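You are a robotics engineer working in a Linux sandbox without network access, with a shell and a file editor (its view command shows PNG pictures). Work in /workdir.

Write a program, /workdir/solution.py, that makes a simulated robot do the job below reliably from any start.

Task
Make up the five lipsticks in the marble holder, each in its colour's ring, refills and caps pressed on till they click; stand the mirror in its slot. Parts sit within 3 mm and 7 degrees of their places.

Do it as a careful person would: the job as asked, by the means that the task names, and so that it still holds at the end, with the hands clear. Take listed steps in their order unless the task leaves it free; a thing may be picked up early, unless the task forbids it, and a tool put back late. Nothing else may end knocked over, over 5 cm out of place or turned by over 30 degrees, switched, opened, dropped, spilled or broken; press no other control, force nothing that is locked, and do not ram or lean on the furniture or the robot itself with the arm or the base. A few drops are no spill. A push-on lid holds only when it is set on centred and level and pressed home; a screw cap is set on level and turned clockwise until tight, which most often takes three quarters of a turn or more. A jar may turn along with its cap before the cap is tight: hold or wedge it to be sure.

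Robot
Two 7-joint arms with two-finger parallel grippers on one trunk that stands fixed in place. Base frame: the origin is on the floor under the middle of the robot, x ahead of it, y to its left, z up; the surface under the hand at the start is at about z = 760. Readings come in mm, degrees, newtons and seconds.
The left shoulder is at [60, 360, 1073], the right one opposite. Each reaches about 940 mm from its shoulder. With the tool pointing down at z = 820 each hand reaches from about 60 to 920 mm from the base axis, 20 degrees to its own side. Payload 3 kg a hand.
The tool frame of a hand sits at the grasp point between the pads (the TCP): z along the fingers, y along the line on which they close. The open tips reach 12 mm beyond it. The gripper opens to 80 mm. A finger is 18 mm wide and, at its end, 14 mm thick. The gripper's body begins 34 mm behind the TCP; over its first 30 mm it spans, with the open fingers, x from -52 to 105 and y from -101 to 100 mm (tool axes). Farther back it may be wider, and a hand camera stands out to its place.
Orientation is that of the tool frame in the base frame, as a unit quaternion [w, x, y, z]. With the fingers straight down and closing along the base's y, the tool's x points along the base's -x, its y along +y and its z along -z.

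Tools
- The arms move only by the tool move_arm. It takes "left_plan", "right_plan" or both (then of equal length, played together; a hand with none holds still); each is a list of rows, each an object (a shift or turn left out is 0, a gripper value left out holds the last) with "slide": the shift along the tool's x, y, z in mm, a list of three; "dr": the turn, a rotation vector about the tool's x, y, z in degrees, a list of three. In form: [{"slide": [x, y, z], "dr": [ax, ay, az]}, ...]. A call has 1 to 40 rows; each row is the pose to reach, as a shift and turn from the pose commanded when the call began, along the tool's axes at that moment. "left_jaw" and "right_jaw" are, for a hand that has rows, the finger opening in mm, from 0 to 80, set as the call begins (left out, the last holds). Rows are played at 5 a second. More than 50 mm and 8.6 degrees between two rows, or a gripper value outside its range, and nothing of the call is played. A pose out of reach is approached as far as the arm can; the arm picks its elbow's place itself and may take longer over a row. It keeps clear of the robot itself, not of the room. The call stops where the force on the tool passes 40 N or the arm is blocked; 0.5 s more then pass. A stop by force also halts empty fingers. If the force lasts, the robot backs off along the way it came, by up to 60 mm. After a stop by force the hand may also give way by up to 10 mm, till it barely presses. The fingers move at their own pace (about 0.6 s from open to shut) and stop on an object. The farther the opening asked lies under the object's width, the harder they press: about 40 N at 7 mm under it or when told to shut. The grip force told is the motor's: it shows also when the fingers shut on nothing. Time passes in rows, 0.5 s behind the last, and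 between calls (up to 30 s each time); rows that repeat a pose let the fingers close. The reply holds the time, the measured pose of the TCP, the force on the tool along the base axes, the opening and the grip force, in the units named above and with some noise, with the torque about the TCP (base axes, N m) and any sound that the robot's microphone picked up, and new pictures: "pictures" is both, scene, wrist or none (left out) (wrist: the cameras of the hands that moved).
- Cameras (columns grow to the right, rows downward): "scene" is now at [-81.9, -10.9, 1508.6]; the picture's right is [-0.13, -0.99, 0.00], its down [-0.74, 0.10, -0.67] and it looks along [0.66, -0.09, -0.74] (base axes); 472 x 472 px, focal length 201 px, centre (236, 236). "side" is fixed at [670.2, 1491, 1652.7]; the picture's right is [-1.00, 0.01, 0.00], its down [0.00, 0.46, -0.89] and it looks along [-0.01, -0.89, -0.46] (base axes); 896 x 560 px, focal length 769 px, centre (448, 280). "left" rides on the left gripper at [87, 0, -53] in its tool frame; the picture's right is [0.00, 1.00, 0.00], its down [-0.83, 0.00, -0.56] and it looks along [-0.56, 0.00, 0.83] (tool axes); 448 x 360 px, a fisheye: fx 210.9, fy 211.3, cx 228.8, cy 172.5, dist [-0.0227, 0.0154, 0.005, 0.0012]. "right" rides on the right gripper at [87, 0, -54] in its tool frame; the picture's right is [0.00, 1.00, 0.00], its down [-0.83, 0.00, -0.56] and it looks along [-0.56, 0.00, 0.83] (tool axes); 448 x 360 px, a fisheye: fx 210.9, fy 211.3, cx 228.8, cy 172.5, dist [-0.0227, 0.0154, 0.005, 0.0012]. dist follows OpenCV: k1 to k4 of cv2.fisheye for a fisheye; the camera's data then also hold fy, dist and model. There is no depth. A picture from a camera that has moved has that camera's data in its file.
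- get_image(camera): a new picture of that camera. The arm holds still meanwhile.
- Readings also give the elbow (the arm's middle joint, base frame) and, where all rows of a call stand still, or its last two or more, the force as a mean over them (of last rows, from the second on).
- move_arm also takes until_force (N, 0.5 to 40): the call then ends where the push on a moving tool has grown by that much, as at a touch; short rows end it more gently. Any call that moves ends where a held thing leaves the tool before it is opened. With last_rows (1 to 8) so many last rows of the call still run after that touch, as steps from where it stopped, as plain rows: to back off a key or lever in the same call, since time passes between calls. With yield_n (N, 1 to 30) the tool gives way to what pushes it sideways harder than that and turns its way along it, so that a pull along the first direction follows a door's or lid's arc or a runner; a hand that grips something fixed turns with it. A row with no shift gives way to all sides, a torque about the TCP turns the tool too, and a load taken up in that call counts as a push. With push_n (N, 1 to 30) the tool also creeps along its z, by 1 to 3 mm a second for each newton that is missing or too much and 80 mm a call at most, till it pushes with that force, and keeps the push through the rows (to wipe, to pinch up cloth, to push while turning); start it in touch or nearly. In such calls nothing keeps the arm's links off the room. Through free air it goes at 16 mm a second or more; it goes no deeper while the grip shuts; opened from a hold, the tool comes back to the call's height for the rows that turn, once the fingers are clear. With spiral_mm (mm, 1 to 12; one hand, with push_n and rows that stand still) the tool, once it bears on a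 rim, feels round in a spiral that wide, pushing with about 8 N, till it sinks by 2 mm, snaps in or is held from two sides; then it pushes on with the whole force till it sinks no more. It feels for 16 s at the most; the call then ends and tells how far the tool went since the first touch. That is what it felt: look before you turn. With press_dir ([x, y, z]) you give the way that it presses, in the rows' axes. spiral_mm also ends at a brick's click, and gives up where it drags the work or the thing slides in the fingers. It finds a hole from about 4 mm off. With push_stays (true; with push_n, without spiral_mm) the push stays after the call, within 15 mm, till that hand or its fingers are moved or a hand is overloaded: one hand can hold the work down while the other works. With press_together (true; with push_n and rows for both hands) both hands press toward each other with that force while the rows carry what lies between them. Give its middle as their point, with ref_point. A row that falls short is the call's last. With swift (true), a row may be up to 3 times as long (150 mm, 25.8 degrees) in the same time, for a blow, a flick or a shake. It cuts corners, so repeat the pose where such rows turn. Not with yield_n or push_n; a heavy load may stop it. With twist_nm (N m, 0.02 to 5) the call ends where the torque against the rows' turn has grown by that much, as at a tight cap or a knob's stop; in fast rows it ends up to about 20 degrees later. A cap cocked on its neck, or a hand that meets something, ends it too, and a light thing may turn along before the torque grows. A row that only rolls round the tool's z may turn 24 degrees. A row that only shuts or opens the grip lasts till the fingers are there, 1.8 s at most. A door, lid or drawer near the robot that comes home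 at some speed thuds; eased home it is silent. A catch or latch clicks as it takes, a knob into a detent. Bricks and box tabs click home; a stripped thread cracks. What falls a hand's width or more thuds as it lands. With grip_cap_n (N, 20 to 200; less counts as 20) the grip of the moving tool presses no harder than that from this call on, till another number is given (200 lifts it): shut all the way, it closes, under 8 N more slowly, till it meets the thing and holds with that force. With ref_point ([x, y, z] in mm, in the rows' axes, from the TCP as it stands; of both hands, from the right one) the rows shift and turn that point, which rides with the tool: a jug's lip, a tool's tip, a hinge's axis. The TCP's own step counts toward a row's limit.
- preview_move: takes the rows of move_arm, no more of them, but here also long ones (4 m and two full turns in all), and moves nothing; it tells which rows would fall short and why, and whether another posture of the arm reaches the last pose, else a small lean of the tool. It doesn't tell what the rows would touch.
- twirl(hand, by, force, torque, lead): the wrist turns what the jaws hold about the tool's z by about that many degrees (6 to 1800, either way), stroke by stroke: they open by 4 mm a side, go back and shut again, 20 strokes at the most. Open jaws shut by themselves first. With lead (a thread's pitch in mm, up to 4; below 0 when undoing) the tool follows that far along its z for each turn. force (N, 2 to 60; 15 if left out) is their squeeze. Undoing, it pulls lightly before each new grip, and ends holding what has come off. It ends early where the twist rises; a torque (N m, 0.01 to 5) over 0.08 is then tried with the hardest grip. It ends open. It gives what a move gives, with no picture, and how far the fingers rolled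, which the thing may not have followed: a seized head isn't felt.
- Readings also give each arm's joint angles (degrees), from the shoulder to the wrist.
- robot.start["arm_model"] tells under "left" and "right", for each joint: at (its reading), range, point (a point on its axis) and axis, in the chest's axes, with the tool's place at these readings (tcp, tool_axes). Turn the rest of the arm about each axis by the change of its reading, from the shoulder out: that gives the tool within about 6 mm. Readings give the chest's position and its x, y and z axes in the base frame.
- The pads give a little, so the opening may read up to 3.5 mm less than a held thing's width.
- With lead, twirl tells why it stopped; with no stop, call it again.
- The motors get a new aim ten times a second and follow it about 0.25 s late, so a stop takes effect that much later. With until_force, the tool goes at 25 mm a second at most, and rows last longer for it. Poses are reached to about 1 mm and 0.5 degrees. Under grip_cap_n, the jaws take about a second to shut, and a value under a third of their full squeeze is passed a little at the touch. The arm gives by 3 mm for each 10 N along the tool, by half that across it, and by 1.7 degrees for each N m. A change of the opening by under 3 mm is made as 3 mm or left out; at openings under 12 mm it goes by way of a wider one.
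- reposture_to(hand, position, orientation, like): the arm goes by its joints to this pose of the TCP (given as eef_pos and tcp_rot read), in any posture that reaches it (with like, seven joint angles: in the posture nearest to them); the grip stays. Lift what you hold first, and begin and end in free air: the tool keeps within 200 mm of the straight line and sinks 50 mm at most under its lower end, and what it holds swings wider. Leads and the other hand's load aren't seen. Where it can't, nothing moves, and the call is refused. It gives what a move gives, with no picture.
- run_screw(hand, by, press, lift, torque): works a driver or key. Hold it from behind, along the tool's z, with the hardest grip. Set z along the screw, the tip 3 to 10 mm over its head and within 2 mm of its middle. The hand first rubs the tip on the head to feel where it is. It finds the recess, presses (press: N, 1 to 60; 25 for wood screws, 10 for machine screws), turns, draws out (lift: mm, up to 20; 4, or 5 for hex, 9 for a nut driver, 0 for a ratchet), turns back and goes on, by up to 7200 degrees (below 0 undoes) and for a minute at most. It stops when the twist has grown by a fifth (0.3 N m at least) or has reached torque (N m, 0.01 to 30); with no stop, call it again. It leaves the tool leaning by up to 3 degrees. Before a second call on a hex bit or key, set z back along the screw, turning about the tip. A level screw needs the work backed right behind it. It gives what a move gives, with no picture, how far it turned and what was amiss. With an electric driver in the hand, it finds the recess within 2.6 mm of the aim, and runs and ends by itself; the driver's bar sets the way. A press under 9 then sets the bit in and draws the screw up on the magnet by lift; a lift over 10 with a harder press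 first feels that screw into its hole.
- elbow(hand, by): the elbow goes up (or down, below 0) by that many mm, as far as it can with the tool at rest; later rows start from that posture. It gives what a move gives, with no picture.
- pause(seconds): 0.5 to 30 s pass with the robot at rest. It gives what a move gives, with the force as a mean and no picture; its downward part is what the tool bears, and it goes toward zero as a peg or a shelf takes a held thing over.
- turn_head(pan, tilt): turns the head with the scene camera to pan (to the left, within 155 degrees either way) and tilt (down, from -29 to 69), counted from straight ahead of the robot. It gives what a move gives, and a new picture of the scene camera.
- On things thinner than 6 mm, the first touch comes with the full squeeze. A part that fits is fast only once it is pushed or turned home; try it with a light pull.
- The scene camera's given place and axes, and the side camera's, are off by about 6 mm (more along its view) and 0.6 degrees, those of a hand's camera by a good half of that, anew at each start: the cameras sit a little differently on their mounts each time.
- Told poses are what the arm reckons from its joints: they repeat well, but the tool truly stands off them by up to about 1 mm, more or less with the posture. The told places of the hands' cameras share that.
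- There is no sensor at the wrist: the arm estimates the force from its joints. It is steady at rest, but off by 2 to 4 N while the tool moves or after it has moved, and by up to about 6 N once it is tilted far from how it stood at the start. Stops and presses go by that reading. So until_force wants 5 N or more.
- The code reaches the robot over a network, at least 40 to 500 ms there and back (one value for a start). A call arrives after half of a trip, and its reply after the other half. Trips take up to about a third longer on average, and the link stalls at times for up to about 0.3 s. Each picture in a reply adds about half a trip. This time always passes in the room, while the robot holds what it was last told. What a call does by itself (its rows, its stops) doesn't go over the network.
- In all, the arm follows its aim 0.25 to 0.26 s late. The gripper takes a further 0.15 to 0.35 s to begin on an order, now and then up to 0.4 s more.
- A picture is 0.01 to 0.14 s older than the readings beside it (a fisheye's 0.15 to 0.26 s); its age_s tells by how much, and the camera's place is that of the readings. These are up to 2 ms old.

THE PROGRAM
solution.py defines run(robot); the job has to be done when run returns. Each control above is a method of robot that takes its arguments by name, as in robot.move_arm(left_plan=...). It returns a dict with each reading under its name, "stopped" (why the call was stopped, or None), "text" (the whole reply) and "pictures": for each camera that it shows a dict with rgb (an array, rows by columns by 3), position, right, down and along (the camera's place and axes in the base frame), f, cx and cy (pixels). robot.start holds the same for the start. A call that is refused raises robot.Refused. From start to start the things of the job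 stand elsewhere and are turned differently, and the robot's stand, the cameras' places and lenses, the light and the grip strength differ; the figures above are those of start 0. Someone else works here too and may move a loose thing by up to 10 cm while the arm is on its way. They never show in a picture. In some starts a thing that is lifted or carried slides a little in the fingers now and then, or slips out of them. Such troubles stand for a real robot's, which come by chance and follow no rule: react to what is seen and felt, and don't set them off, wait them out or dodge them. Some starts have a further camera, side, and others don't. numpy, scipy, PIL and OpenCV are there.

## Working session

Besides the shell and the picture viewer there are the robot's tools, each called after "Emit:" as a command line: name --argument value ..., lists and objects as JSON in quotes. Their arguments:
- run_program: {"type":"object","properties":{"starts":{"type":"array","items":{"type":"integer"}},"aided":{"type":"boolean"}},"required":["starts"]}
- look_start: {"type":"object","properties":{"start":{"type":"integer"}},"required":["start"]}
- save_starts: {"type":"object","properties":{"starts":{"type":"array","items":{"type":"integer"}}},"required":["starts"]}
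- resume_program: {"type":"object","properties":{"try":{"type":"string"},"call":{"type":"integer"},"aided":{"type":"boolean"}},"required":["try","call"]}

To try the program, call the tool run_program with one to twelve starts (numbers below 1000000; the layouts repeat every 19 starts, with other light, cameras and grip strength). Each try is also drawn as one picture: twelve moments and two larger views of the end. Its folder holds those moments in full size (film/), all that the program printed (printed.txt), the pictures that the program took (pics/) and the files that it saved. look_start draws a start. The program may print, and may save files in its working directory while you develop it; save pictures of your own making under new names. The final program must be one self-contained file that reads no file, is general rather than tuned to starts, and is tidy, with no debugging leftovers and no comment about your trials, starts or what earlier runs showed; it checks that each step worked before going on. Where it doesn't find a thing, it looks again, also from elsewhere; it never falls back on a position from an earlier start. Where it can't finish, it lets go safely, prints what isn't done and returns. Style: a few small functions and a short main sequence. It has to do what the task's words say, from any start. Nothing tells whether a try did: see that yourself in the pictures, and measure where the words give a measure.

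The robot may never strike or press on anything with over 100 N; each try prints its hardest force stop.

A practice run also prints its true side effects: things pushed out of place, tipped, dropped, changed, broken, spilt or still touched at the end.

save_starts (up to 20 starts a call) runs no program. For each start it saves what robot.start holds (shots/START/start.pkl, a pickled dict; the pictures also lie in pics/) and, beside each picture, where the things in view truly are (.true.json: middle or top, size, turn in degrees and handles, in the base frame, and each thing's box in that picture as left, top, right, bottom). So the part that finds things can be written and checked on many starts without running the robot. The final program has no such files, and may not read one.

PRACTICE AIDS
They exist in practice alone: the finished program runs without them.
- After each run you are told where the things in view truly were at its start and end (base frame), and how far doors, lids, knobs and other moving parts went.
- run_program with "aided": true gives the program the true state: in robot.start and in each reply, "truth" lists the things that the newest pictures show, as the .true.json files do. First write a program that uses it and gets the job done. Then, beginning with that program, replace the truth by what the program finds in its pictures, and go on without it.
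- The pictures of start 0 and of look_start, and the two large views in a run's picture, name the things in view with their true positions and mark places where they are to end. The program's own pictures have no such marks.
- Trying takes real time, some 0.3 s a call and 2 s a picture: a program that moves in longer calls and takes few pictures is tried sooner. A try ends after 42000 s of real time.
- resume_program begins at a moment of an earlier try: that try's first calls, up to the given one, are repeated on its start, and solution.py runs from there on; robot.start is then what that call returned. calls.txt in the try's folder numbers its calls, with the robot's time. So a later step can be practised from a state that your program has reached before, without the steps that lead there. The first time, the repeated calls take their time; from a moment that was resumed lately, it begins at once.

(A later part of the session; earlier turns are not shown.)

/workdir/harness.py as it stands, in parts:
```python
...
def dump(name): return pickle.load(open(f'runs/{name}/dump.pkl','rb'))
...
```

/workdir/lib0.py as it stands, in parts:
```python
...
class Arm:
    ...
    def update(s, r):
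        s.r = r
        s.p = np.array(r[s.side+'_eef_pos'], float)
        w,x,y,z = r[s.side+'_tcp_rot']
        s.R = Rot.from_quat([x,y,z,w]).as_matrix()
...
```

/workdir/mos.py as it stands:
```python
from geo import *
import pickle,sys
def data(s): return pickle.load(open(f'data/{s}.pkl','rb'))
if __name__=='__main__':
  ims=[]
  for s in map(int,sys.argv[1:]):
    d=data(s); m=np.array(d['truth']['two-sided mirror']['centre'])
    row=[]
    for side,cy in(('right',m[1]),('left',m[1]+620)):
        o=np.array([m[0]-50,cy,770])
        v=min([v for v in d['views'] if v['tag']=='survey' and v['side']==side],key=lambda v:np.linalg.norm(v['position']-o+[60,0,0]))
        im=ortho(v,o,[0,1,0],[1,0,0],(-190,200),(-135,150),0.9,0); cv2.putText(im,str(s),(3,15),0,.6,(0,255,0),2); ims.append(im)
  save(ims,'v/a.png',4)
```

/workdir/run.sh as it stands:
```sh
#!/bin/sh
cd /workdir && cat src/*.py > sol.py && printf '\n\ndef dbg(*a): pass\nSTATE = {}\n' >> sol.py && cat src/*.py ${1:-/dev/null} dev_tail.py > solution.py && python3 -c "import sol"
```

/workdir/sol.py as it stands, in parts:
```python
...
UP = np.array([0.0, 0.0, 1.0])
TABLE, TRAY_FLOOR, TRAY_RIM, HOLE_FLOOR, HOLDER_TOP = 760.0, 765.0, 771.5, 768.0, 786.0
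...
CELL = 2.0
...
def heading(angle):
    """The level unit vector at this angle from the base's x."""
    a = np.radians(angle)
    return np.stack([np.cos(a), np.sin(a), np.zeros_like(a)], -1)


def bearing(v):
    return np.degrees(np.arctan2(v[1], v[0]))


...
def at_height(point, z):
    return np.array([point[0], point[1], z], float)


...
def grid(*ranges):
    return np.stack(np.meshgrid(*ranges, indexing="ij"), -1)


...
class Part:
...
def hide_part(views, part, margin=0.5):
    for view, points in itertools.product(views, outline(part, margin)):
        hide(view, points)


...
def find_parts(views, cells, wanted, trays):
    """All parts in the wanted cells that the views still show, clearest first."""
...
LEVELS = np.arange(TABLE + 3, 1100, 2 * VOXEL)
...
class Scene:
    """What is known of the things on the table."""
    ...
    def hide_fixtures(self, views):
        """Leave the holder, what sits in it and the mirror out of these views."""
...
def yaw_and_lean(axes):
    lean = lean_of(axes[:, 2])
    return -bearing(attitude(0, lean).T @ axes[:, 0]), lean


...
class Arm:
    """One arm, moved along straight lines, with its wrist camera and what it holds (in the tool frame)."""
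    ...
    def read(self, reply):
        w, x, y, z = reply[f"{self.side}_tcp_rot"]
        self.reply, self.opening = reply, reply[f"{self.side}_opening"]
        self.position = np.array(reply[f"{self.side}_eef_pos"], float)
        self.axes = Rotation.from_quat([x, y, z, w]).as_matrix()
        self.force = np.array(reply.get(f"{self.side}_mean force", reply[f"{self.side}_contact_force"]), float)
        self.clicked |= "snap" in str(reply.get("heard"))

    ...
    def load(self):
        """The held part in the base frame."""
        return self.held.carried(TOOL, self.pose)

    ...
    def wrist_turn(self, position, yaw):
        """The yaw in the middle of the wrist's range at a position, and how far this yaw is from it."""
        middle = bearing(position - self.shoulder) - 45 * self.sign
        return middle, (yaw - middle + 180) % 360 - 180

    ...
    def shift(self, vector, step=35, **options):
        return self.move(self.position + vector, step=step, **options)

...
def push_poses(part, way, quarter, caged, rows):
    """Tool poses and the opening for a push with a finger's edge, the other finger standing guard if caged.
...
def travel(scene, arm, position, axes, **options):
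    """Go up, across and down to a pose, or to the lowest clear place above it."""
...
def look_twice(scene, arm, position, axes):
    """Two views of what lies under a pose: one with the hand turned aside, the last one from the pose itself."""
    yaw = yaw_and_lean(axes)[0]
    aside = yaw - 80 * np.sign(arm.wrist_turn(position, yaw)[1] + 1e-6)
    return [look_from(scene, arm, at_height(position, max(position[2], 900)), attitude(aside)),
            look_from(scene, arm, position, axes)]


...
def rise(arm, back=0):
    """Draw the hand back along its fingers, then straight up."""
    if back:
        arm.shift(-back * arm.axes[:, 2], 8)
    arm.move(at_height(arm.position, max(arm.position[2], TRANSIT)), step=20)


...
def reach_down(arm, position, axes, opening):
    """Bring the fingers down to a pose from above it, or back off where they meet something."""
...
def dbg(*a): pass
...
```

```bash
cd /workdir; cat t_scene.py t_plan.py t_stuck.py; sed -n 1,60p harness.py
```

```text
from harness import *
def one(s):
    t=time.time(); sc=Scene()
    for side,k in(('left',1),('right',-1)):
        V,H,T=views_of(s,side); sc.holder=sc.middle=H
        cells=grid(np.arange(250,900,CELL),H[1]+np.sort(k*np.arange(0,620,CELL)),[0])[:,:,0]
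        sc.trays[side],q=search_tray(V,cells)
        if k<0: sc.mirror,q=search_mirror(V,cells)
        sc.hide_fixtures(V)
        sc.parts+=find_parts(V,cells,depth_in(sc.trays[side],cells)>-130,[sc.trays[side]])
        sc.stands[side]=search_stands(V,sc.trays[side])
        sc.map_clutter(V,k)
    row=[]
    for kind in PROFILES:
        I=sc.identify(kind)
        for c in COLOURS:
            n=f'{c} lipstick {kind}'
            if c not in I: row.append('MISS '+n)
            elif n in T and np.linalg.norm(I[c].centre-T[n]['centre'])>4: row.append('%s off %.1f'%(n,np.linalg.norm(I[c].centre-T[n]['centre'])))
    print(s,'%.0fs'%(time.time()-t),len(sc.parts),[len(v) for v in sc.stands.values()],*row,flush=True)
    sc.clutter=sc.clutter.astype(np.float32)
    pickle.dump(sc,open(f'data/scene{s}.pkl','wb'))
import multiprocessing as mp
with mp.Pool(2) as P: P.map(one,starts(),1)
from harness import *
class R: start={f'{s}_{k}':v for s in('left','right') for k,v in dict(tcp_rot=[0,0,1,0],opening=80,eef_pos=[0,0,0],contact_force=[0,0,0]).items()}
ARMS={s:Arm(R,s) for s in('left','right')}
def load(s):
    sc=pickle.load(open(f'data/scene{s}.pkl','rb')); sc.tried=[]
    solid = LEVELS[:, None, None] - TABLE <= np.where(sc.heights > 150, 285, sc.heights); size=[8,4,4]
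    sc.clutter = ndimage.distance_transform_edt(~solid, size) - ndimage.distance_transform_edt(solid, size)
    return sc
def desc(sc,g):
    p=g.part
    if g.position is None: return 'none'
    return '%.1f(l%.0f f%.1f b%.0f w%.0f)'%(g.score,np.degrees(np.arccos(-g.axes[2,2])),finger_room(sc,g.position[None],g.axes[None],np.array([g.opening]),p)[0],body_room(sc,g.arm,g.position[None],g.axes[None])[0],g.opening)
def one(s):
    t=time.time(); sc=load(s); row=[]
    for kind in PROFILES:
        n=0
        while sc.due(kind):
            g=choose(sc,ARMS,kind); p=g.part; n+=1
            if g.score<-3.6 or g.use=='pushed':
                row.append(f"{p.colour[:3]}-{kind}{'^' if p.axis[2]>.9 else ''} {g.use} {desc(sc,g)}"+(' %s%.0f'%('slide' if abs(unit(g.stroke)@p.axis)>.5 else 'roll',np.linalg.norm(g.stroke)) if g.stroke is not None else ''))
            if g.use=='pushed' and g.score>POOR-2 and n<12: p.centre=p.centre+g.stroke-g.row[4]*unit(g.stroke); continue
            sc.parts.remove(p); sc.placed.append((kind,p.colour))
    print(s,'%.0fs'%(time.time()-t),*row,sep='; ',flush=True)
if __name__=='__main__':
  import multiprocessing as mp
  with mp.Pool(2) as P: P.map(one,starts(),1)
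# collects the parts that have no fair grasp, each with its scene
from t_plan import *
def one(s):
    sc=load(s); out=[]
    for kind in PROFILES:
        while sc.due(kind):
            P=[p for c,p in sc.identify(kind).items() if c in sc.due(kind)]; best=None
            for use in('taken','moved'):
                for p in P:
                    g=plan_grasp(sc,ARMS[sc.side_of(p.centre)],p,use if use=='moved' else 'in' if p.axis[2]>.9 else 'passed')
                    if best is None or g.score>best.score: best=g
                    if best.score>FAIR: break
                if best.score>FAIR: break
            p=best.part
            if best.score<FAIR: out.append((s,sc.parts.index(p),copy.deepcopy(sc.parts),list(sc.placed),best.score))
            sc.parts.remove(p); sc.placed.append((kind,p.colour))
    return out
def stuck():
    for s,i,parts,placed,score in pickle.load(open('data/stuck.pkl','rb')):
        sc=load(s); sc.parts,sc.placed=parts,placed
        yield s,sc,parts[i],score
def draw(sc,p,title,k=1.0,R=150):
    cells=at_height(p.centre,0)+grid(np.arange(R,-R,-1/k),np.arange(R,-R,-1/k),[0])[:,:,0]
    idx=np.round((cells[...,:2]-PLOT[0,0,:2])/VOXEL).astype(int); h=sc.heights[idx[...,0].clip(0,PLOT.shape[0]-1),idx[...,1].clip(0,PLOT.shape[1]-1)]
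    im=np.full(cells.shape,235,np.uint8); m=h>0
    im[m]=cv2.applyColorMap((np.clip(h/120,0,1)*255).astype(np.uint8),cv2.COLORMAP_TURBO)[...,::-1][m]
    for t in sc.trays.values(): im[abs(depth_in(t,cells)-2)<2]=90
    for pose,half,corner,top in sc.blocks(): im[depth_in(pose,cells,half,corner)>0]=(150,150,150) if top<800 else 0
    for pose,half,corner,top in sc.blocks():
        if top>800: im[depth_in(pose,cells,half,corner)>0]=0
    for q in sc.parts: im[q.gap(at_level(cells,q.centre[2]))<0]=(255,0,255) if q is p else (0,110,0)
    cv2.putText(im,title,(3,14),0,.45,(0,0,0),1); return im
if __name__=='__main__':
    import multiprocessing as mp
    with mp.Pool(2) as P: out=sum(P.map(one,range(19),1),[])
    pickle.dump(out,open('data/stuck.pkl','wb'))
    geo.save([draw(sc,p,f'{n}: s{s} {p} {q:.0f}',0.8) for n,(s,sc,p,q) in enumerate(stuck())],'v/a.png',8)
from sol import *
from mos import data
import time,pickle,sys,geo
np.set_printoptions(suppress=True,linewidth=200)
def dump(name): return pickle.load(open(f'runs/{name}/dump.pkl','rb'))
def views_of(s,side):
    d=dump(f'{13 if s<10 else 14:03d}_start{s}'); eye=Eye(); eye.mount,eye.white,H=d['state'][side]
    P=[p for p in d['pics'] if p['side']==side][-11:]
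    return [View(p,eye,p['opening']) for p in P[:1]+P[4:]],H,data(s)['truth']
def cam(v): return dict(v.picture,position=v.origin,right=v.axes[0],down=v.axes[1],along=v.axes[2])
def starts(): return list(map(int,sys.argv[1:])) or range(19)
```

```bash
cd /workdir; export OMP_NUM_THREADS=1 OPENBLAS_NUM_THREADS=1; ./run.sh; time python3 t_scene.py 2>&1 | tail -30
```

```text
1 15s 15 [3, 2]
0 17s 15 [3, 2] purple lipstick cap off 4.8
2 16s 15 [3, 2]
3 14s 17 [3, 2]
5 17s 15 [3, 2]
4 18s 16 [3, 2]
7 17s 15 [3, 2]
6 18s 16 [3, 2]
8 18s 15 [3, 2]
9 20s 15 [3, 2]
10 17s 15 [3, 2] orange lipstick case off 5.0
11 19s 16 [3, 2] pink lipstick cap off 4.4
12 20s 16 [3, 2]
13 17s 15 [3, 2] red lipstick refill off 4.1
15 16s 15 [3, 2] pink lipstick cap off 5.3
14 18s 16 [3, 2]
16 18s 15 [3, 2]
17 19s 15 [3, 2]
18 18s 15 [3, 2] pink lipstick refill off 4.0
real	2m54.897s
user	5m22.005s
sys	0m6.637s
```

```bash
cd /workdir; export OMP_NUM_THREADS=1 OPENBLAS_NUM_THREADS=1; time python3 t_stuck.py 2>&1 | tail -30
```

```text
real	4m17.821s
user	8m2.029s
sys	0m4.415s
```

View /workdir/v/a.png

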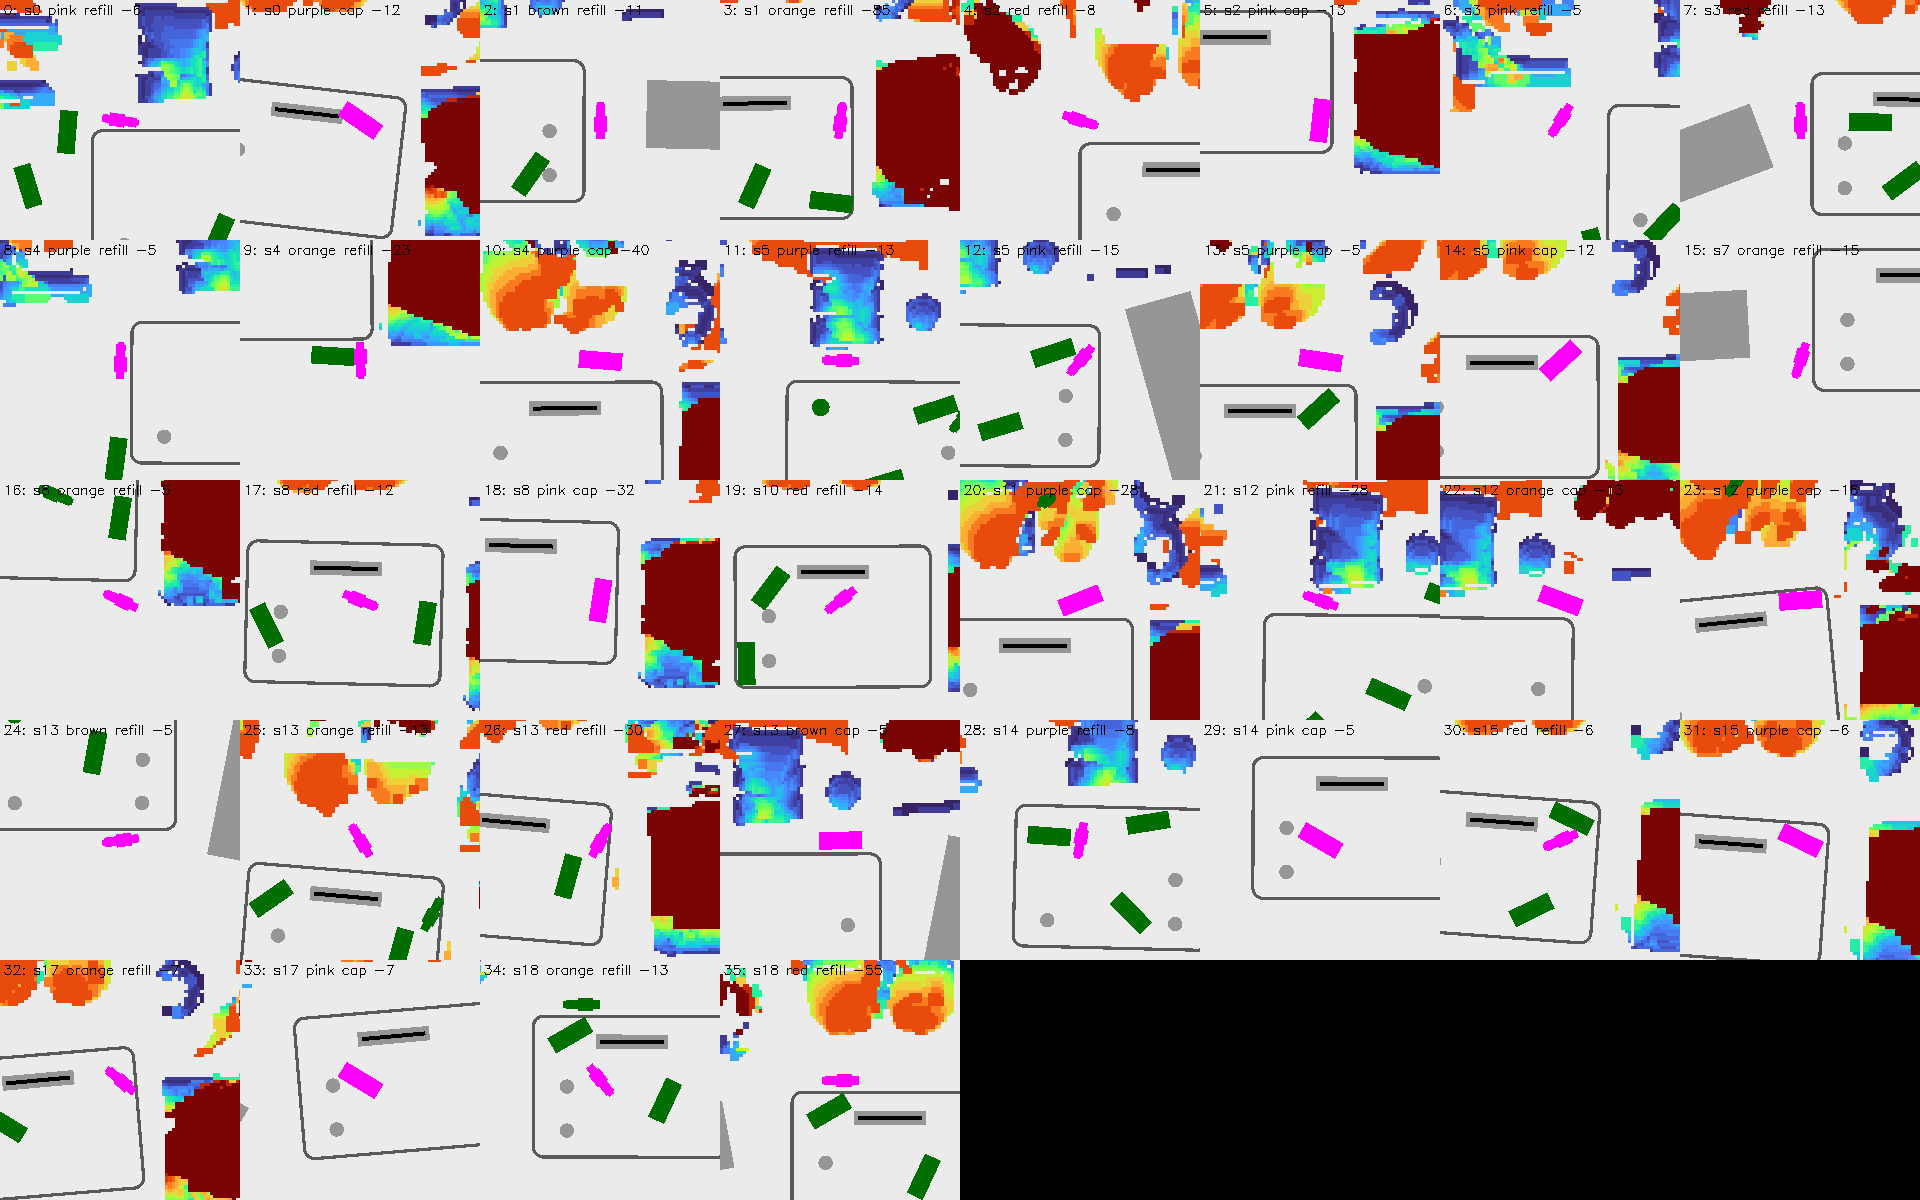

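```bash
cd /workdir; ls shots | head -30; ls shots/4 shots/4/pics; python3 - <<'E'
import cv2,glob,numpy as np
ims=[]
for s in (4,11,18,1):
    f=glob.glob(f'shots/{s}/pics/*scene.png')[0]; im=cv2.imread(f); 
    ims.append(cv2.resize(im[130:330,170:440],None,fx=3.5,fy=3.5,interpolation=cv2.INTER_CUBIC))
cv2.imwrite('v/a.png',np.vstack([np.hstack(ims[:2]),np.hstack(ims[2:])]))
E
```

```text
0
1
10
11
12
13
14
15
16
17
18
2
3
4
5
6
7
8
9
shots/4:
pics
start.pkl

shots/4/pics:
000_left.json
000_left.png
000_left.true.json
000_right.json
000_right.png
000_right.true.json
000_scene.json
000_scene.png
000_scene.true.json
000_side.json
000_side.png
000_side.true.json
```

View /workdir/v/a.png

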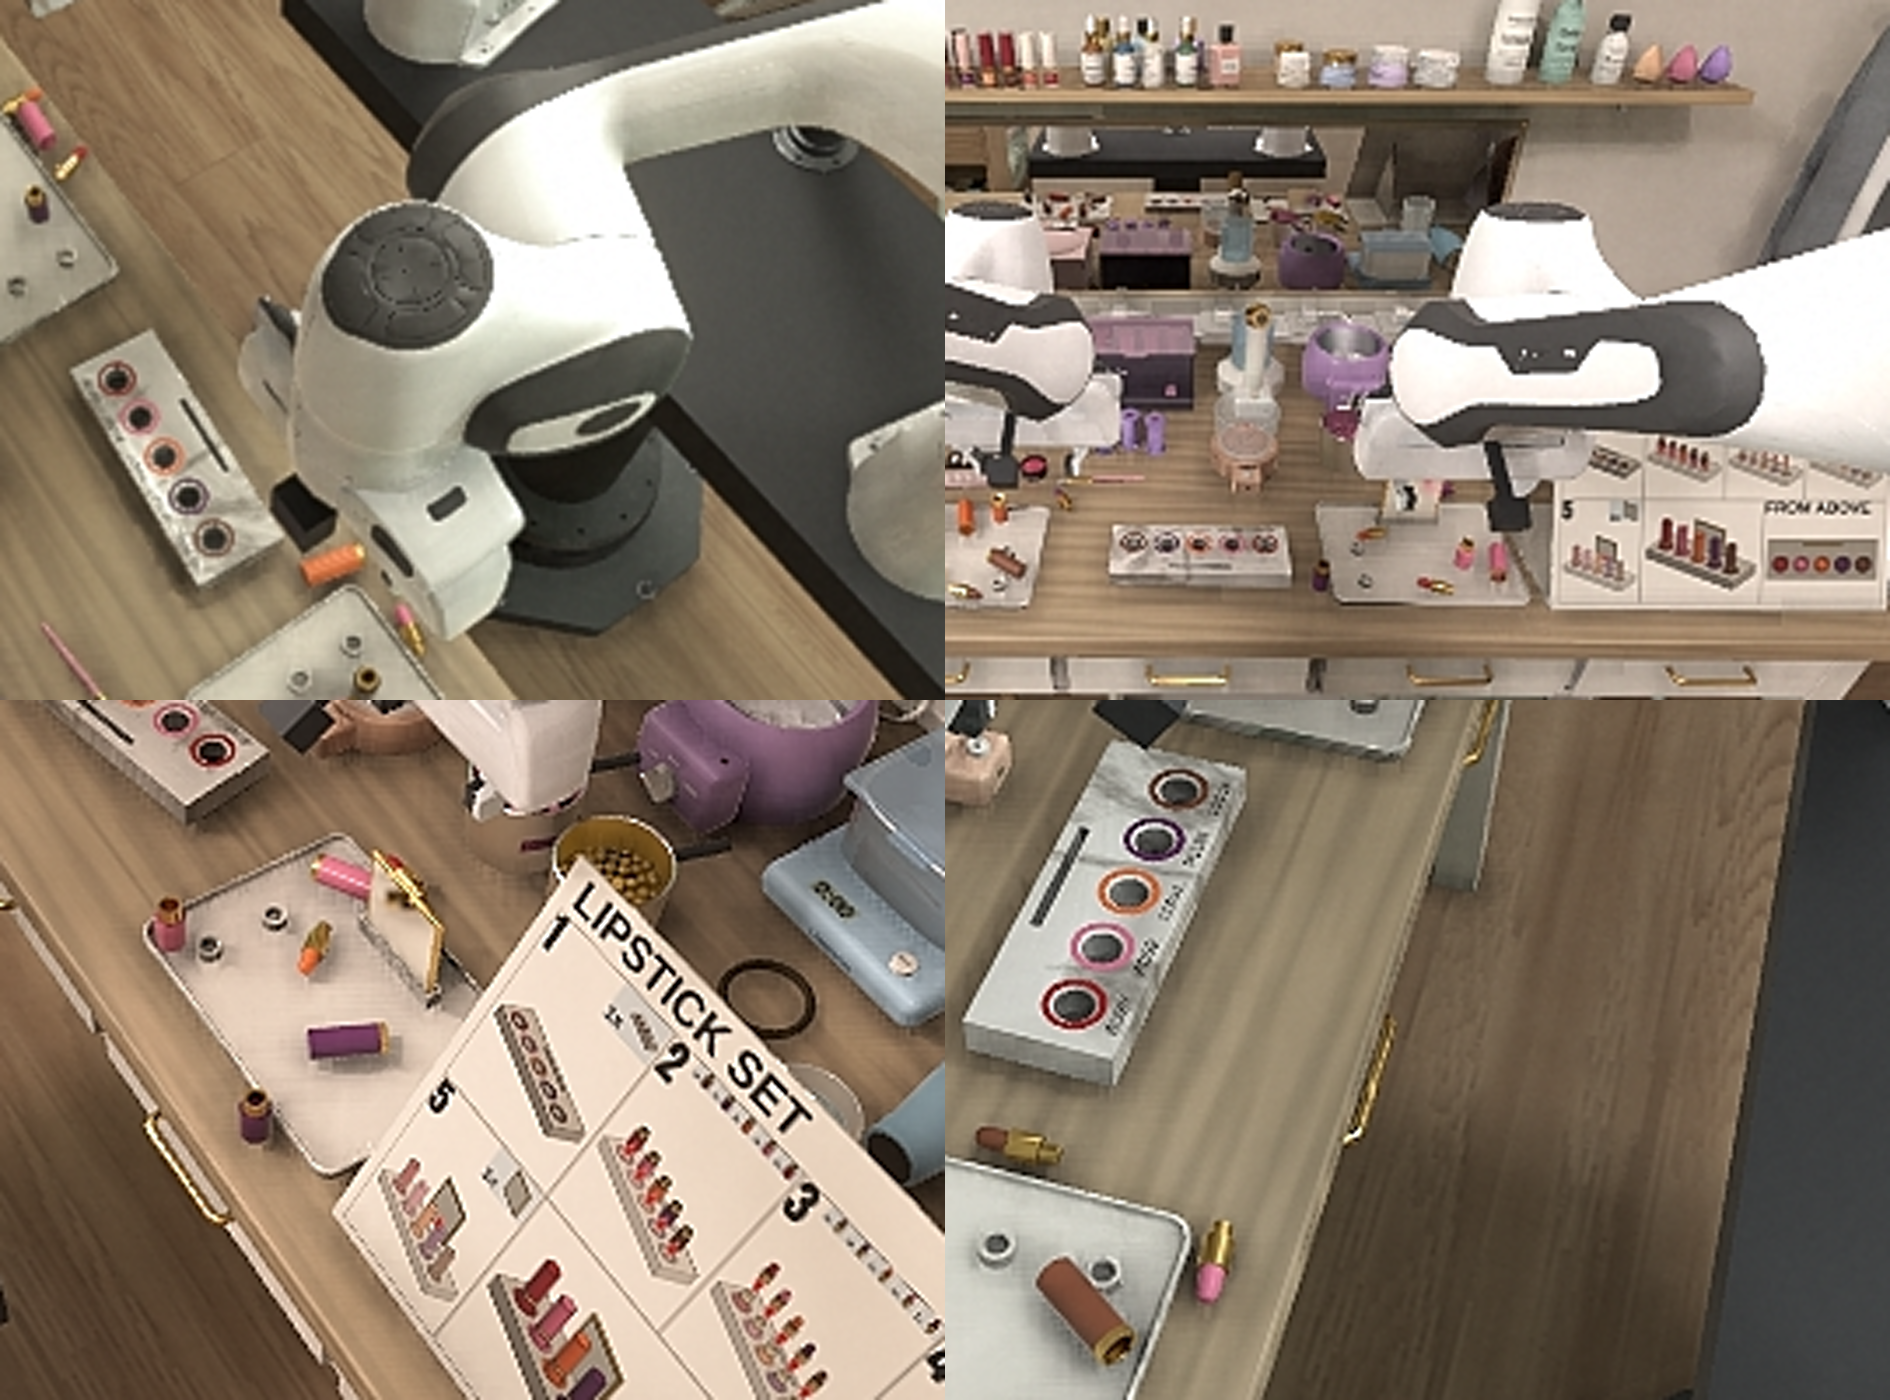

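```bash
cd /workdir; ls runs | tail -12; for r in runs/016_*; do echo $r; grep -n -B1 'snapshot 0' $r/log.txt | cut -c1-150; grep -B12 'snapshot 0' $r/log.txt | grep '^  #' | tail -1 | cut -c1-60; done; head -5 runs/016_start6/calls.txt | cut -c1-200; grep '^    ' runs/016_start6/log.txt | head -20; cat tmp_main.py | head -30
```

```text
014_start13
014_start14
014_start15
014_start16
014_start17
014_start18
015_start6
015_start9
016_start15
016_start2
016_start6
016_start9
runs/016_start15
63-== red case passed left -1.91
64:snapshot 0
  #38  t105.0 r 12 [410.2, -331.9, 1079.4] F [0.5, -0.1, -1.
runs/016_start2
64-== red case in left -0.71
65:snapshot 0
  #39 elbow t99.0 r 0 [486.1, -300.4, 1079.9] F [-0.4, -0.3,
runs/016_start6
63-== red case in left -0.68
64:snapshot 0
  #38  t102.9 r 12 [560.8, -433.8, 1079.8] F [-3.4, 1.3, -0.
runs/016_start9
64-== red case in left -0.69
65:snapshot 0
  #39  t109.8 r 12 [579.5, -388.1, 1080.0] F [2.7, 1.2, -0.4
1 1.1 s move_arm
2 3.5 s move_arm
3 4.9 s move_arm
4 5.9 s move_arm
5 6.8 s move_arm
    red cap [666.34 113.43 771.  ] [-0.18  0.98  0.  ] 0.75 [1.07 0.1 ]
    brown cap [564.13 117.59 776.  ] [ 0.71 -0.7   0.  ] 0.73 [ 0.62 -0.48]
    brown cap [581.93 254.31 776.  ] [-0.81 -0.59  0.  ] 0.68 [ 0.44 -0.22]
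    brown case [523.85 147.11 785.5 ] [0. 0. 1.] 0.7 [ 0.55 -0.32]
    pink refill [592.13  70.51 773.2 ] [-0.77  0.64  0.  ] 0.77 [0.56 0.26]
    red case [660.89 329.02 780.5 ] [0. 0. 1.] 0.57 [ 0.98 -0.06]
    brown refill [500.39  58.12 773.2 ] [-1.   -0.01  0.  ] 0.76 [ 0.39 -0.16]
    purple refill [617.11 210.25 773.2 ] [ 0.69 -0.73  0.  ] 0.71 [0.54 0.55]
    brown case [514.73 211.94 785.5 ] [0. 0. 1.] 0.54 [ 0.32 -0.29]
    pink cap [ 521.72 -381.25  776.  ] [0.14 0.99 0.  ] 0.53 [0.57 0.22]
    brown refill [ 577.89 -302.91  773.2 ] [0.99 0.12 0.  ] 0.84 [ 0.65 -0.49]
    purple cap [ 571.95 -408.02  776.  ] [-0.47  0.88  0.  ] 0.5 [0.52 0.52]
    red refill [ 456.9  -507.47  768.2 ] [-0.33 -0.94  0.  ] 0.73 [1.04 0.05]
    pink case [ 645.1  -328.02  785.5 ] [0. 0. 1.] 0.41 [0.54 0.2 ]
    purple case [ 638.28 -473.73  785.5 ] [0. 0. 1.] 0.5 [0.38 0.35]
    red cap [666.42 113.82 771.  ] [-0.17  0.99  0.  ] 0.68 [1.05 0.1 ]
    brown cap [564.83 117.89 776.  ] [ 0.71 -0.7   0.  ] 0.67 [ 0.62 -0.46]
    brown cap [582.1 254.6 776. ] [-0.8  -0.59  0.  ] 0.66 [ 0.44 -0.22]
    pink refill [592.3   70.61 773.2 ] [-0.77  0.64  0.  ] 0.79 [0.57 0.25]
    brown refill [500.52  58.35 773.2 ] [-1.   -0.01  0.  ] 0.75 [ 0.38 -0.17]


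SURVEY = [(-40, 150, 980, 0), (-40, 330, 1010, 0), (70, 430, 1070, 0), (70, 250, 980, 0),
          (20, 270, 1000, -90), (60, 330, 1010, -170), (60, 150, 980, -170)]
def run(robot):
    arms=[Arm(robot,s) for s in('left','right')]
    for a in arms: a.move(at_height(a.position,1080)); a.move([480,a.sign*330,1080],attitude(0))
    holder=None
    for a in arms:
        if holder is None:
            holder,q=search_holder([a.look([540,0,1040])]); dbg(holder,q)
        c=at_height(holder,0)
        V=[a.look(c+UP*z,attitude(a.sign*y)) for z,y in((990,0),(890,30),(890,-50),(890,-130))]
        holder,m=calibrate(a.eye,V,holder); a.eye.white=marble_white(V[1:],holder)
        V=[View(v.picture,a.eye,80) for v in V]; holder,m=calibrate(a.eye,V,holder); dbg(holder,m,a.eye.mount)
        STATE[a.side]=(a.eye.mount,a.eye.white,holder)
        a.move(c+UP*980)
        for x,y,z,yaw in SURVEY[::-1]:
            a.look(c+[x,a.sign*y,z],attitude(a.sign*yaw))
        a.move(c+[-40,a.sign*330,1080])
```

```bash
cd /workdir; cat > dev_restore.py <<'E'


def restore(robot, name, index):
    import pickle
    state = pickle.load(open(f'/workdir/runs/{name}/dump.pkl', 'rb'))['state']
    scene, arms = Scene(), {side: Arm(robot, side) for side in ("left", "right")}
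    vars(scene).update(state['scenes'][index])
    scene.parts = [Part(**p) for p in scene.parts]
    scene.heights = scene.heights.astype(float)
    solid = LEVELS[:, None, None] - TABLE <= np.where(scene.heights > 150, 285, scene.heights)
    scene.clutter = ndimage.distance_transform_edt(~solid, [8, 4, 4]) - ndimage.distance_transform_edt(solid, [8, 4, 4])
    for side, arm in arms.items():
        arm.eye.mount, arm.eye.white = state[side]
    return scene, arms
E
cat dev_restore.py > tmp_main.py; cat >> tmp_main.py <<'E'


def run(robot):
    scene, arms = restore(robot, '016_start6', 0)
    arm = arms['left']
    def near(x, y): return min(scene.parts, key=lambda p: np.hypot(p.centre[0] - x, p.centre[1] - y))
    refill, cap, out = near(617, 210), near(582, 254), near(666, 113)
    def trial(part, angle, length, quarter, row, step):
        way = heading(bearing(part.axis) + angle)
        positions, axes, opening = push_poses(part, way, quarter, False, np.array([row], float))
        position, axes = positions[0], axes[0]
        if abs(arm.wrist_turn(position, yaw_and_lean(axes)[0])[1]) > 130:
            positions, axes, opening = push_poses(part, way, quarter + 2, False, np.array([row], float))
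            position, axes = positions[0], axes[0]
        travel(scene, arm, at_height(position, 880), axes)
        reach_down(arm, position, axes, opening)
        arm.shift((length + row[4]) * way, step, hold=2)
        arm.shift(-3 * way, 3)
        rise(arm)
        before, axis = part.centre.copy(), part.axis.copy()
        views = look_twice(scene, arm, at_height(part.centre + length * way, 900), axes)
        scene.hide_fixtures(views)
        for o in scene.parts:
            if o is not part: hide_part(views, o)
        cells = at_height(before, 0) + grid(*[np.arange(-120, 120, CELL)] * 2, [0])[:, :, 0]
        found = [p for p in find_parts(views, cells, cells[..., 0] > 0, scene.trays.values()) if p.kind == part.kind]
        p = max(found, key=lambda p: p.quality)
        part.centre, part.axis = p.centre, p.axis
        dbg('PUSH', str(part), 'angle', angle, 'len', length, 'quarter', quarter, row, 'step', step, '-> along', (p.centre - before) @ way, 'aside', (p.centre - before) @ np.cross(UP, way),
            'turned', (bearing(p.axis) - bearing(axis) + 180) % 360 - 180, 'q', p.quality)
    trial(refill, 180, 20, 0, [0, 0, 0, -1, 4, 0], 2.5)
    trial(refill, 0, 40, 0, [0, 0, 0, -1, 4, 0], 2.5)
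    trial(refill, 180, 30, 0, [0, 0, 20, -1, 6, 0], 2.5)
    trial(refill, 90, 15, 0, [0, 0, 0, 0, 4, 0], 2.5)
    trial(refill, 270, 15, 0, [0, 0, 35, 3, 8, 0], 1.5)
    trial(cap, 180, 30, 0, [0, 0, 0, -1, 4, 0], 2.5)
    trial(cap, 0, 30, 0, [0, 0, 25, -1, 7, 0], 2.5)
    trial(cap, 90, 15, 0, [0, 0, 0, 0, 4, 0], 2.5)
    trial(out, 0, 30, 0, [0, 0, 0, -1, 4, 0], 4)
    trial(out, 270, 15, 0, [0, 0, 0, 0, 4, 0], 1.5)
E
./run.sh tmp_main.py
```

```text
(no output)
```

Emit:
resume_program --try "016_start6" --call 38

```text
start 6: the program ran to its end; ended at 145 s after 22 calls; force stops 0; side effects: none; picture: runs/017_start6/film.png
truly, at the start (base frame, mm): lipstick holder middle [584.0, -103.0, 773.0], turned -73.0 degrees; red lipstick case middle [659.0, 330.0, 780.0], turned -137.0 degrees; pink lipstick case middle [643.0, -328.0, 785.0], turned 59.0 degrees; orange lipstick case middle [522.0, 146.0, 785.0], turned 175.0 degrees; purple lipstick case middle [638.0, -475.0, 785.0], turned -28.0 degrees; brown lipstick case middle [513.0, 211.0, 785.0], turned -19.0 degrees; two-sided mirror middle [639.0, -405.0, 807.0], turned -83.0 degrees; red lipstick refill middle [455.0, -508.0, 768.0], turned 163.0 degrees; pink lipstick refill middle [592.0, 69.0, 773.0], turned 51.0 degrees; orange lipstick refill middle [576.0, -304.0, 773.0], turned -83.0 degrees; purple lipstick refill middle [616.0, 211.0, 773.0], turned 44.0 degrees; brown lipstick refill middle [501.0, 57.0, 773.0], turned -89.0 degrees; red lipstick cap middle [666.0, 114.0, 771.0], turned -80.0 degrees; pink lipstick cap middle [520.0, -383.0, 776.0], turned -7.0 degrees; orange lipstick cap middle [563.0, 118.0, 776.0], turned 136.0 degrees; purple lipstick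 cap middle [571.0, -409.0, 776.0], turned -62.0 degrees
truly, at the end (base frame, mm): lipstick holder middle [584.0, -103.0, 773.0], turned -73.0 degrees; red lipstick case middle [659.0, 330.0, 780.0], turned -137.0 degrees; pink lipstick case middle [643.0, -328.0, 785.0], turned 59.0 degrees; orange lipstick case middle [522.0, 146.0, 785.0], turned 175.0 degrees; purple lipstick case middle [638.0, -475.0, 785.0], turned -28.0 degrees; brown lipstick case middle [513.0, 211.0, 785.0], turned -19.0 degrees; two-sided mirror middle [639.0, -405.0, 807.0], turned -83.0 degrees; red lipstick refill middle [455.0, -508.0, 768.0], turned 163.0 degrees; pink lipstick refill middle [592.0, 69.0, 773.0], turned 51.0 degrees; orange lipstick refill middle [576.0, -304.0, 773.0], turned -83.0 degrees; purple lipstick refill middle [602.0, 225.0, 773.0], turned 44.0 degrees; brown lipstick refill middle [501.0, 57.0, 773.0], turned -89.0 degrees; red lipstick cap middle [666.0, 114.0, 771.0], turned -80.0 degrees; pink lipstick cap middle [520.0, -383.0, 776.0], turned -7.0 degrees; orange lipstick cap middle [563.0, 118.0, 776.0], turned 136.0 degrees; purple lipstick cap middle [571.0, -409.0, 776.0], turned -62.0 degrees
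CRASH <run_path>.Trouble: the fingers met something
```

```bash
cd /workdir; cut -c1-220 runs/017_start6/log.txt | tail -40
```

```text
  #1  t106.1 l 7 [641.8, 183.6, 919.7] F [-0.9, 0.4, -0.6] w 80.0 0.0 q [ -7  23  26 114 -13  46 -21] 
  #2  t107.3 l 2 [641.6, 184.5, 880.8] F [0.6, 0.9, 0.2] w 80.0 0.1 q [ -6  27  24 114 -16  42 -19] 
  #3  t108.8 l 4 [641.8, 184.4, 855.8] F [0.0, -0.4, -0.2] w 0.0 18.2 q [ -5  30  22 114 -17  40 -18] {'left_jaw': 0.0}
  #4  t111.6 l 10 [641.5, 183.3, 806.4] F [0.8, 0.3, -0.4] w 0.0 18.2 q [ -3  36  20 113 -20  35 -16] {'until_force': 7}
  #5  t114.1 l 9 [642.5, 184.4, 783.7] F [0.5, -0.3, 0.5] w 0.0 18.8 q [ -2  38  19 112 -21  33 -16] {'until_force': 7}
  #6  t117.3 l 12 [625.7, 201.9, 783.5] F [-0.7, -0.1, 0.1] w 0.0 18.1 q [ -4  36  18 117 -21  30 -16] 
  #7  t118.5 l 2 [628.0, 200.1, 783.4] F [0.1, -0.1, 0.0] w 0.0 18.6 q [ -4  36  18 116 -21  31 -16] 
  #8  t120.7 l 7 [626.9, 200.3, 919.5] F [0.4, -0.2, -0.6] w 0.0 18.8 q [ -9  20  25 118 -12  44 -23] 
  #9  t123.6 l 11 [603.6, 224.4, 920.8] F [-0.3, -1.0, -1.1] w 0.0 17.8 q [ -24   18   39  124  -17   43 -101] 
  #10  t125.0 l 3 [603.1, 224.7, 899.6] F [-0.5, 1.0, 0.2] w 80.0 0.1 q [ -24   20   38  124  -19   41 -100] pic0 {'left_jaw': 80.0}
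  #11  t126.1 l 1 [603.2, 225.4, 920.3] F [0.4, 0.5, -1.3] w 80.0 0.1 q [ -25   18   39  124  -16   43 -101] 
  #12  t128.9 l 10 [603.7, 224.4, 920.7] F [0.7, 1.4, -0.1] w 80.0 0.1 q [-12  16  27 124 -10  42 -26] 
  #13  t130.3 l 3 [603.7, 224.5, 899.4] F [-0.4, 0.6, -0.5] w 80.0 0.0 q [-11  18  26 124 -12  40 -24] pic1 {'left_jaw': 80.0}
PUSH purple refill angle 180 len 20 quarter 0 [0, 0, 0, -1, 4, 0] step 2.5 -> along 20.6 aside -0.37 turned -1.78 q 0.8
  #14  t132.0 l 1 [603.4, 224.9, 920.0] F [-0.1, -0.9, -1.0] w 80.0 0.0 q [-12  16  26 124 -10  43 -26] 
  #15  t133.1 l 2 [578.9, 251.6, 919.5] F [0.8, -0.2, -0.8] w 80.0 0.0 q [-15  11  27 131  -7  40 -31] 
  #16  t134.4 l 2 [579.5, 253.1, 880.4] F [-1.0, 0.1, -0.8] w 80.0 0.0 q [-14  16  25 131 -12  35 -29] 
  #17  t136.0 l 4 [579.3, 252.4, 856.1] F [0.4, 1.1, -0.2] w 0.0 19.6 q [-12  19  23 131 -14  32 -27] {'left_jaw': 0.0}
  #18  t138.8 l 10 [578.3, 253.0, 805.9] F [1.1, -0.6, -0.9] w 0.0 19.4 q [-11  26  21 130 -20  27 -22] {'until_force': 7}
  #19  t140.7 l 9 [579.2, 251.9, 799.2] F [-0.6, 1.6, -0.8] w 0.0 19.1 q [-10  27  20 130 -21  26 -22] {'until_force': 7} stopped in row 5 (left hand): touch's line, as far along as the tool got
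  #20  t142.0 l 7 [579.5, 251.6, 799.2] F [-0.3, 1.4, -0.4] w 0.0 19.6 q [-10  27  20 130 -21  26 -22] {'until_force': 7} stopped in row 3 (left hand): touch's line, as far along as the tool got
  #21  t143.2 l 2 [579.7, 252.7, 807.0] F [0.3, 1.5, -1.1] w 0.0 19.7 q [-11  26  21 130 -20  27 -22] 
  #22  t145.1 l 6 [578.9, 252.0, 920.0] F [-0.5, 1.6, 0.6] w 0.0 19.7 q [-16  11  28 131  -8  40 -31] 
Traceback (most recent call last):
  File "solution.py", line 1629, in run
    try: _run(spy)
         ~~~~^^^^^
  File "solution.py", line 1586, in run
    trial(refill, 0, 40, 0, [0, 0, 0, -1, 4, 0], 2.5)
    ~~~~~^^^^^^^^^^^^^^^^^^^^^^^^^^^^^^^^^^^^^^^^^^^^
  File "solution.py", line 1570, in trial
    reach_down(arm, position, axes, opening)
    ~~~~~~~~~~^^^^^^^^^^^^^^^^^^^^^^^^^^^^^^
  File "solution.py", line 1319, in reach_down
    raise Trouble("the fingers met something")
<run_path>.Trouble: the fingers met something

cpu 1.71
```

```bash
cd /workdir; python3 - <<'E'
s=open('tmp_main.py').read()
i=s.index("    trial(refill, 180, 20")
s=s[:i]+'''    brown = near(564, 117)
    for args in [(refill, 90, 15, 0, [0, 0, 0, 0, 4, 0], 2.5),
                 (refill, 270, 45, 0, [0, 0, 30, 3, 8, 0], 1.5),
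                 (refill, 0, 40, 0, [0, 0, 0, -1, 4, 0], 2.5),
                 (refill, 180, 30, 0, [0, 0, 20, -1, 6, 0], 2.5),
                 (refill, 0, 30, 0, [0, 0, 35, -1, 8, 0], 2.5),
                 (cap, 0, 30, 0, [0, 0, 0, -1, 4, 0], 2.5),
                 (cap, 180, 30, 0, [0, 0, 25, -1, 7, 0], 2.5),
                 (cap, 90, 15, 0, [0, 0, 0, 0, 4, 0], 2.5),
                 (out, 0, 30, 0, [0, 0, 0, -1, 4, 0], 4),
                 (out, 180, 30, 0, [0, 0, 35, -1, 8, 0], 4),
                 (out, 270, 15, 0, [0, 0, 0, 7.5, 4, 0], 1.5)]:
        try: trial(*args)
        except Exception as e: dbg('FAILED', str(args[0]), args[1:], repr(e))
'''
open('tmp_main.py','w').write(s)
E
./run.sh tmp_main.py
```

```text
(no output)
```

Emit:
resume_program --try "016_start6" --call 38

```text
start 6: the program ran to its end; ended at 418 s after 142 calls; force stops 0; side effects: none; picture: runs/018_start6/film.png
truly, at the start (base frame, mm): lipstick holder middle [584.0, -103.0, 773.0], turned -73.0 degrees; red lipstick case middle [659.0, 330.0, 780.0], turned -137.0 degrees; pink lipstick case middle [643.0, -328.0, 785.0], turned 59.0 degrees; orange lipstick case middle [522.0, 146.0, 785.0], turned 175.0 degrees; purple lipstick case middle [638.0, -475.0, 785.0], turned -28.0 degrees; brown lipstick case middle [513.0, 211.0, 785.0], turned -19.0 degrees; two-sided mirror middle [639.0, -405.0, 807.0], turned -83.0 degrees; red lipstick refill middle [455.0, -508.0, 768.0], turned 163.0 degrees; pink lipstick refill middle [592.0, 69.0, 773.0], turned 51.0 degrees; orange lipstick refill middle [576.0, -304.0, 773.0], turned -83.0 degrees; purple lipstick refill middle [616.0, 211.0, 773.0], turned 44.0 degrees; brown lipstick refill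 middle [501.0, 57.0, 773.0], turned -89.0 degrees; red lipstick cap middle [666.0, 114.0, 771.0], turned -80.0 degrees; pink lipstick cap middle [520.0, -383.0, 776.0], turned -7.0 degrees; orange lipstick cap middle [563.0, 118.0, 776.0], turned 136.0 degrees; purple lipstick cap middle [571.0, -409.0, 776.0], turned -62.0 degrees
truly, at the end (base frame, mm): lipstick holder middle [584.0, -103.0, 773.0], turned -73.0 degrees; red lipstick case middle [659.0, 330.0, 780.0], turned -137.0 degrees; pink lipstick case middle [643.0, -328.0, 785.0], turned 59.0 degrees; orange lipstick case middle [528.0, 148.0, 785.0], turned 171.0 degrees; purple lipstick case middle [638.0, -475.0, 785.0], turned -28.0 degrees; brown lipstick case middle [523.0, 213.0, 785.0], turned -23.0 degrees; two-sided mirror middle [639.0, -405.0, 807.0], turned -83.0 degrees; red lipstick refill middle [455.0, -508.0, 768.0], turned 163.0 degrees; pink lipstick refill middle [593.0, 67.0, 773.0], turned 48.0 degrees; orange lipstick refill middle [576.0, -304.0, 773.0], turned -83.0 degrees; purple lipstick refill middle [608.0, 201.0, 773.0], turned -143.0 degrees; brown lipstick refill middle [501.0, 61.0, 773.0], turned -93.0 degrees; red lipstick cap middle [696.0, 121.0, 771.0], turned 17.0 degrees; pink lipstick cap middle [520.0, -383.0, 776.0], turned -7.0 degrees; orange lipstick cap middle [567.0, 117.0, 776.0], turned 42.0 degrees; purple lipstick cap middle [571.0, -409.0, 776.0], turned -62.0 degrees
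```

```bash
cd /workdir; grep -v '^  #' runs/018_start6/log.txt | cut -c1-200
```

```text
PUSH purple refill angle 90 len 15 quarter 0 [0, 0, 0, 0, 4, 0] step 2.5 -> along 15.38 aside 0.95 turned -0.84 q 0.8
PUSH purple refill angle 270 len 45 quarter 0 [0, 0, 30, 3, 8, 0] step 1.5 -> along 22.12 aside -0.18 turned 14.15 q 0.82
PUSH purple refill angle 0 len 40 quarter 0 [0, 0, 0, -1, 4, 0] step 2.5 -> along 37.89 aside -5.11 turned 2.35 q 0.81
PUSH purple refill angle 180 len 30 quarter 0 [0, 0, 20, -1, 6, 0] step 2.5 -> along 25.55 aside 0.54 turned -23.47 q 0.81
FAILED purple refill (0, 30, 0, [0, 0, 35, -1, 8, 0], 2.5) Trouble('the fingers met something')
FAILED brown cap (0, 30, 0, [0, 0, 0, -1, 4, 0], 2.5) Trouble('the fingers met something')
PUSH brown cap angle 180 len 30 quarter 0 [0, 0, 25, -1, 7, 0] step 2.5 -> along 35.07 aside -20.78 turned -12.03 q 0.81
PUSH brown cap angle 90 len 15 quarter 0 [0, 0, 0, 0, 4, 0] step 2.5 -> along 12.74 aside 0.6 turned -0.07 q 0.8
PUSH red cap angle 0 len 30 quarter 0 [0, 0, 0, -1, 4, 0] step 4 -> along 30.63 aside -9.58 turned -1.41 q 0.75
PUSH red cap angle 180 len 30 quarter 0 [0, 0, 35, -1, 8, 0] step 4 -> along 29.45 aside 11.5 turned 9.3 q 0.81
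PUSH red cap angle 270 len 15 quarter 0 [0, 0, 0, 7.5, 4, 0] step 1.5 -> along 10.79 aside 0.84 turned -0.61 q 0.71
cpu 11.12
```

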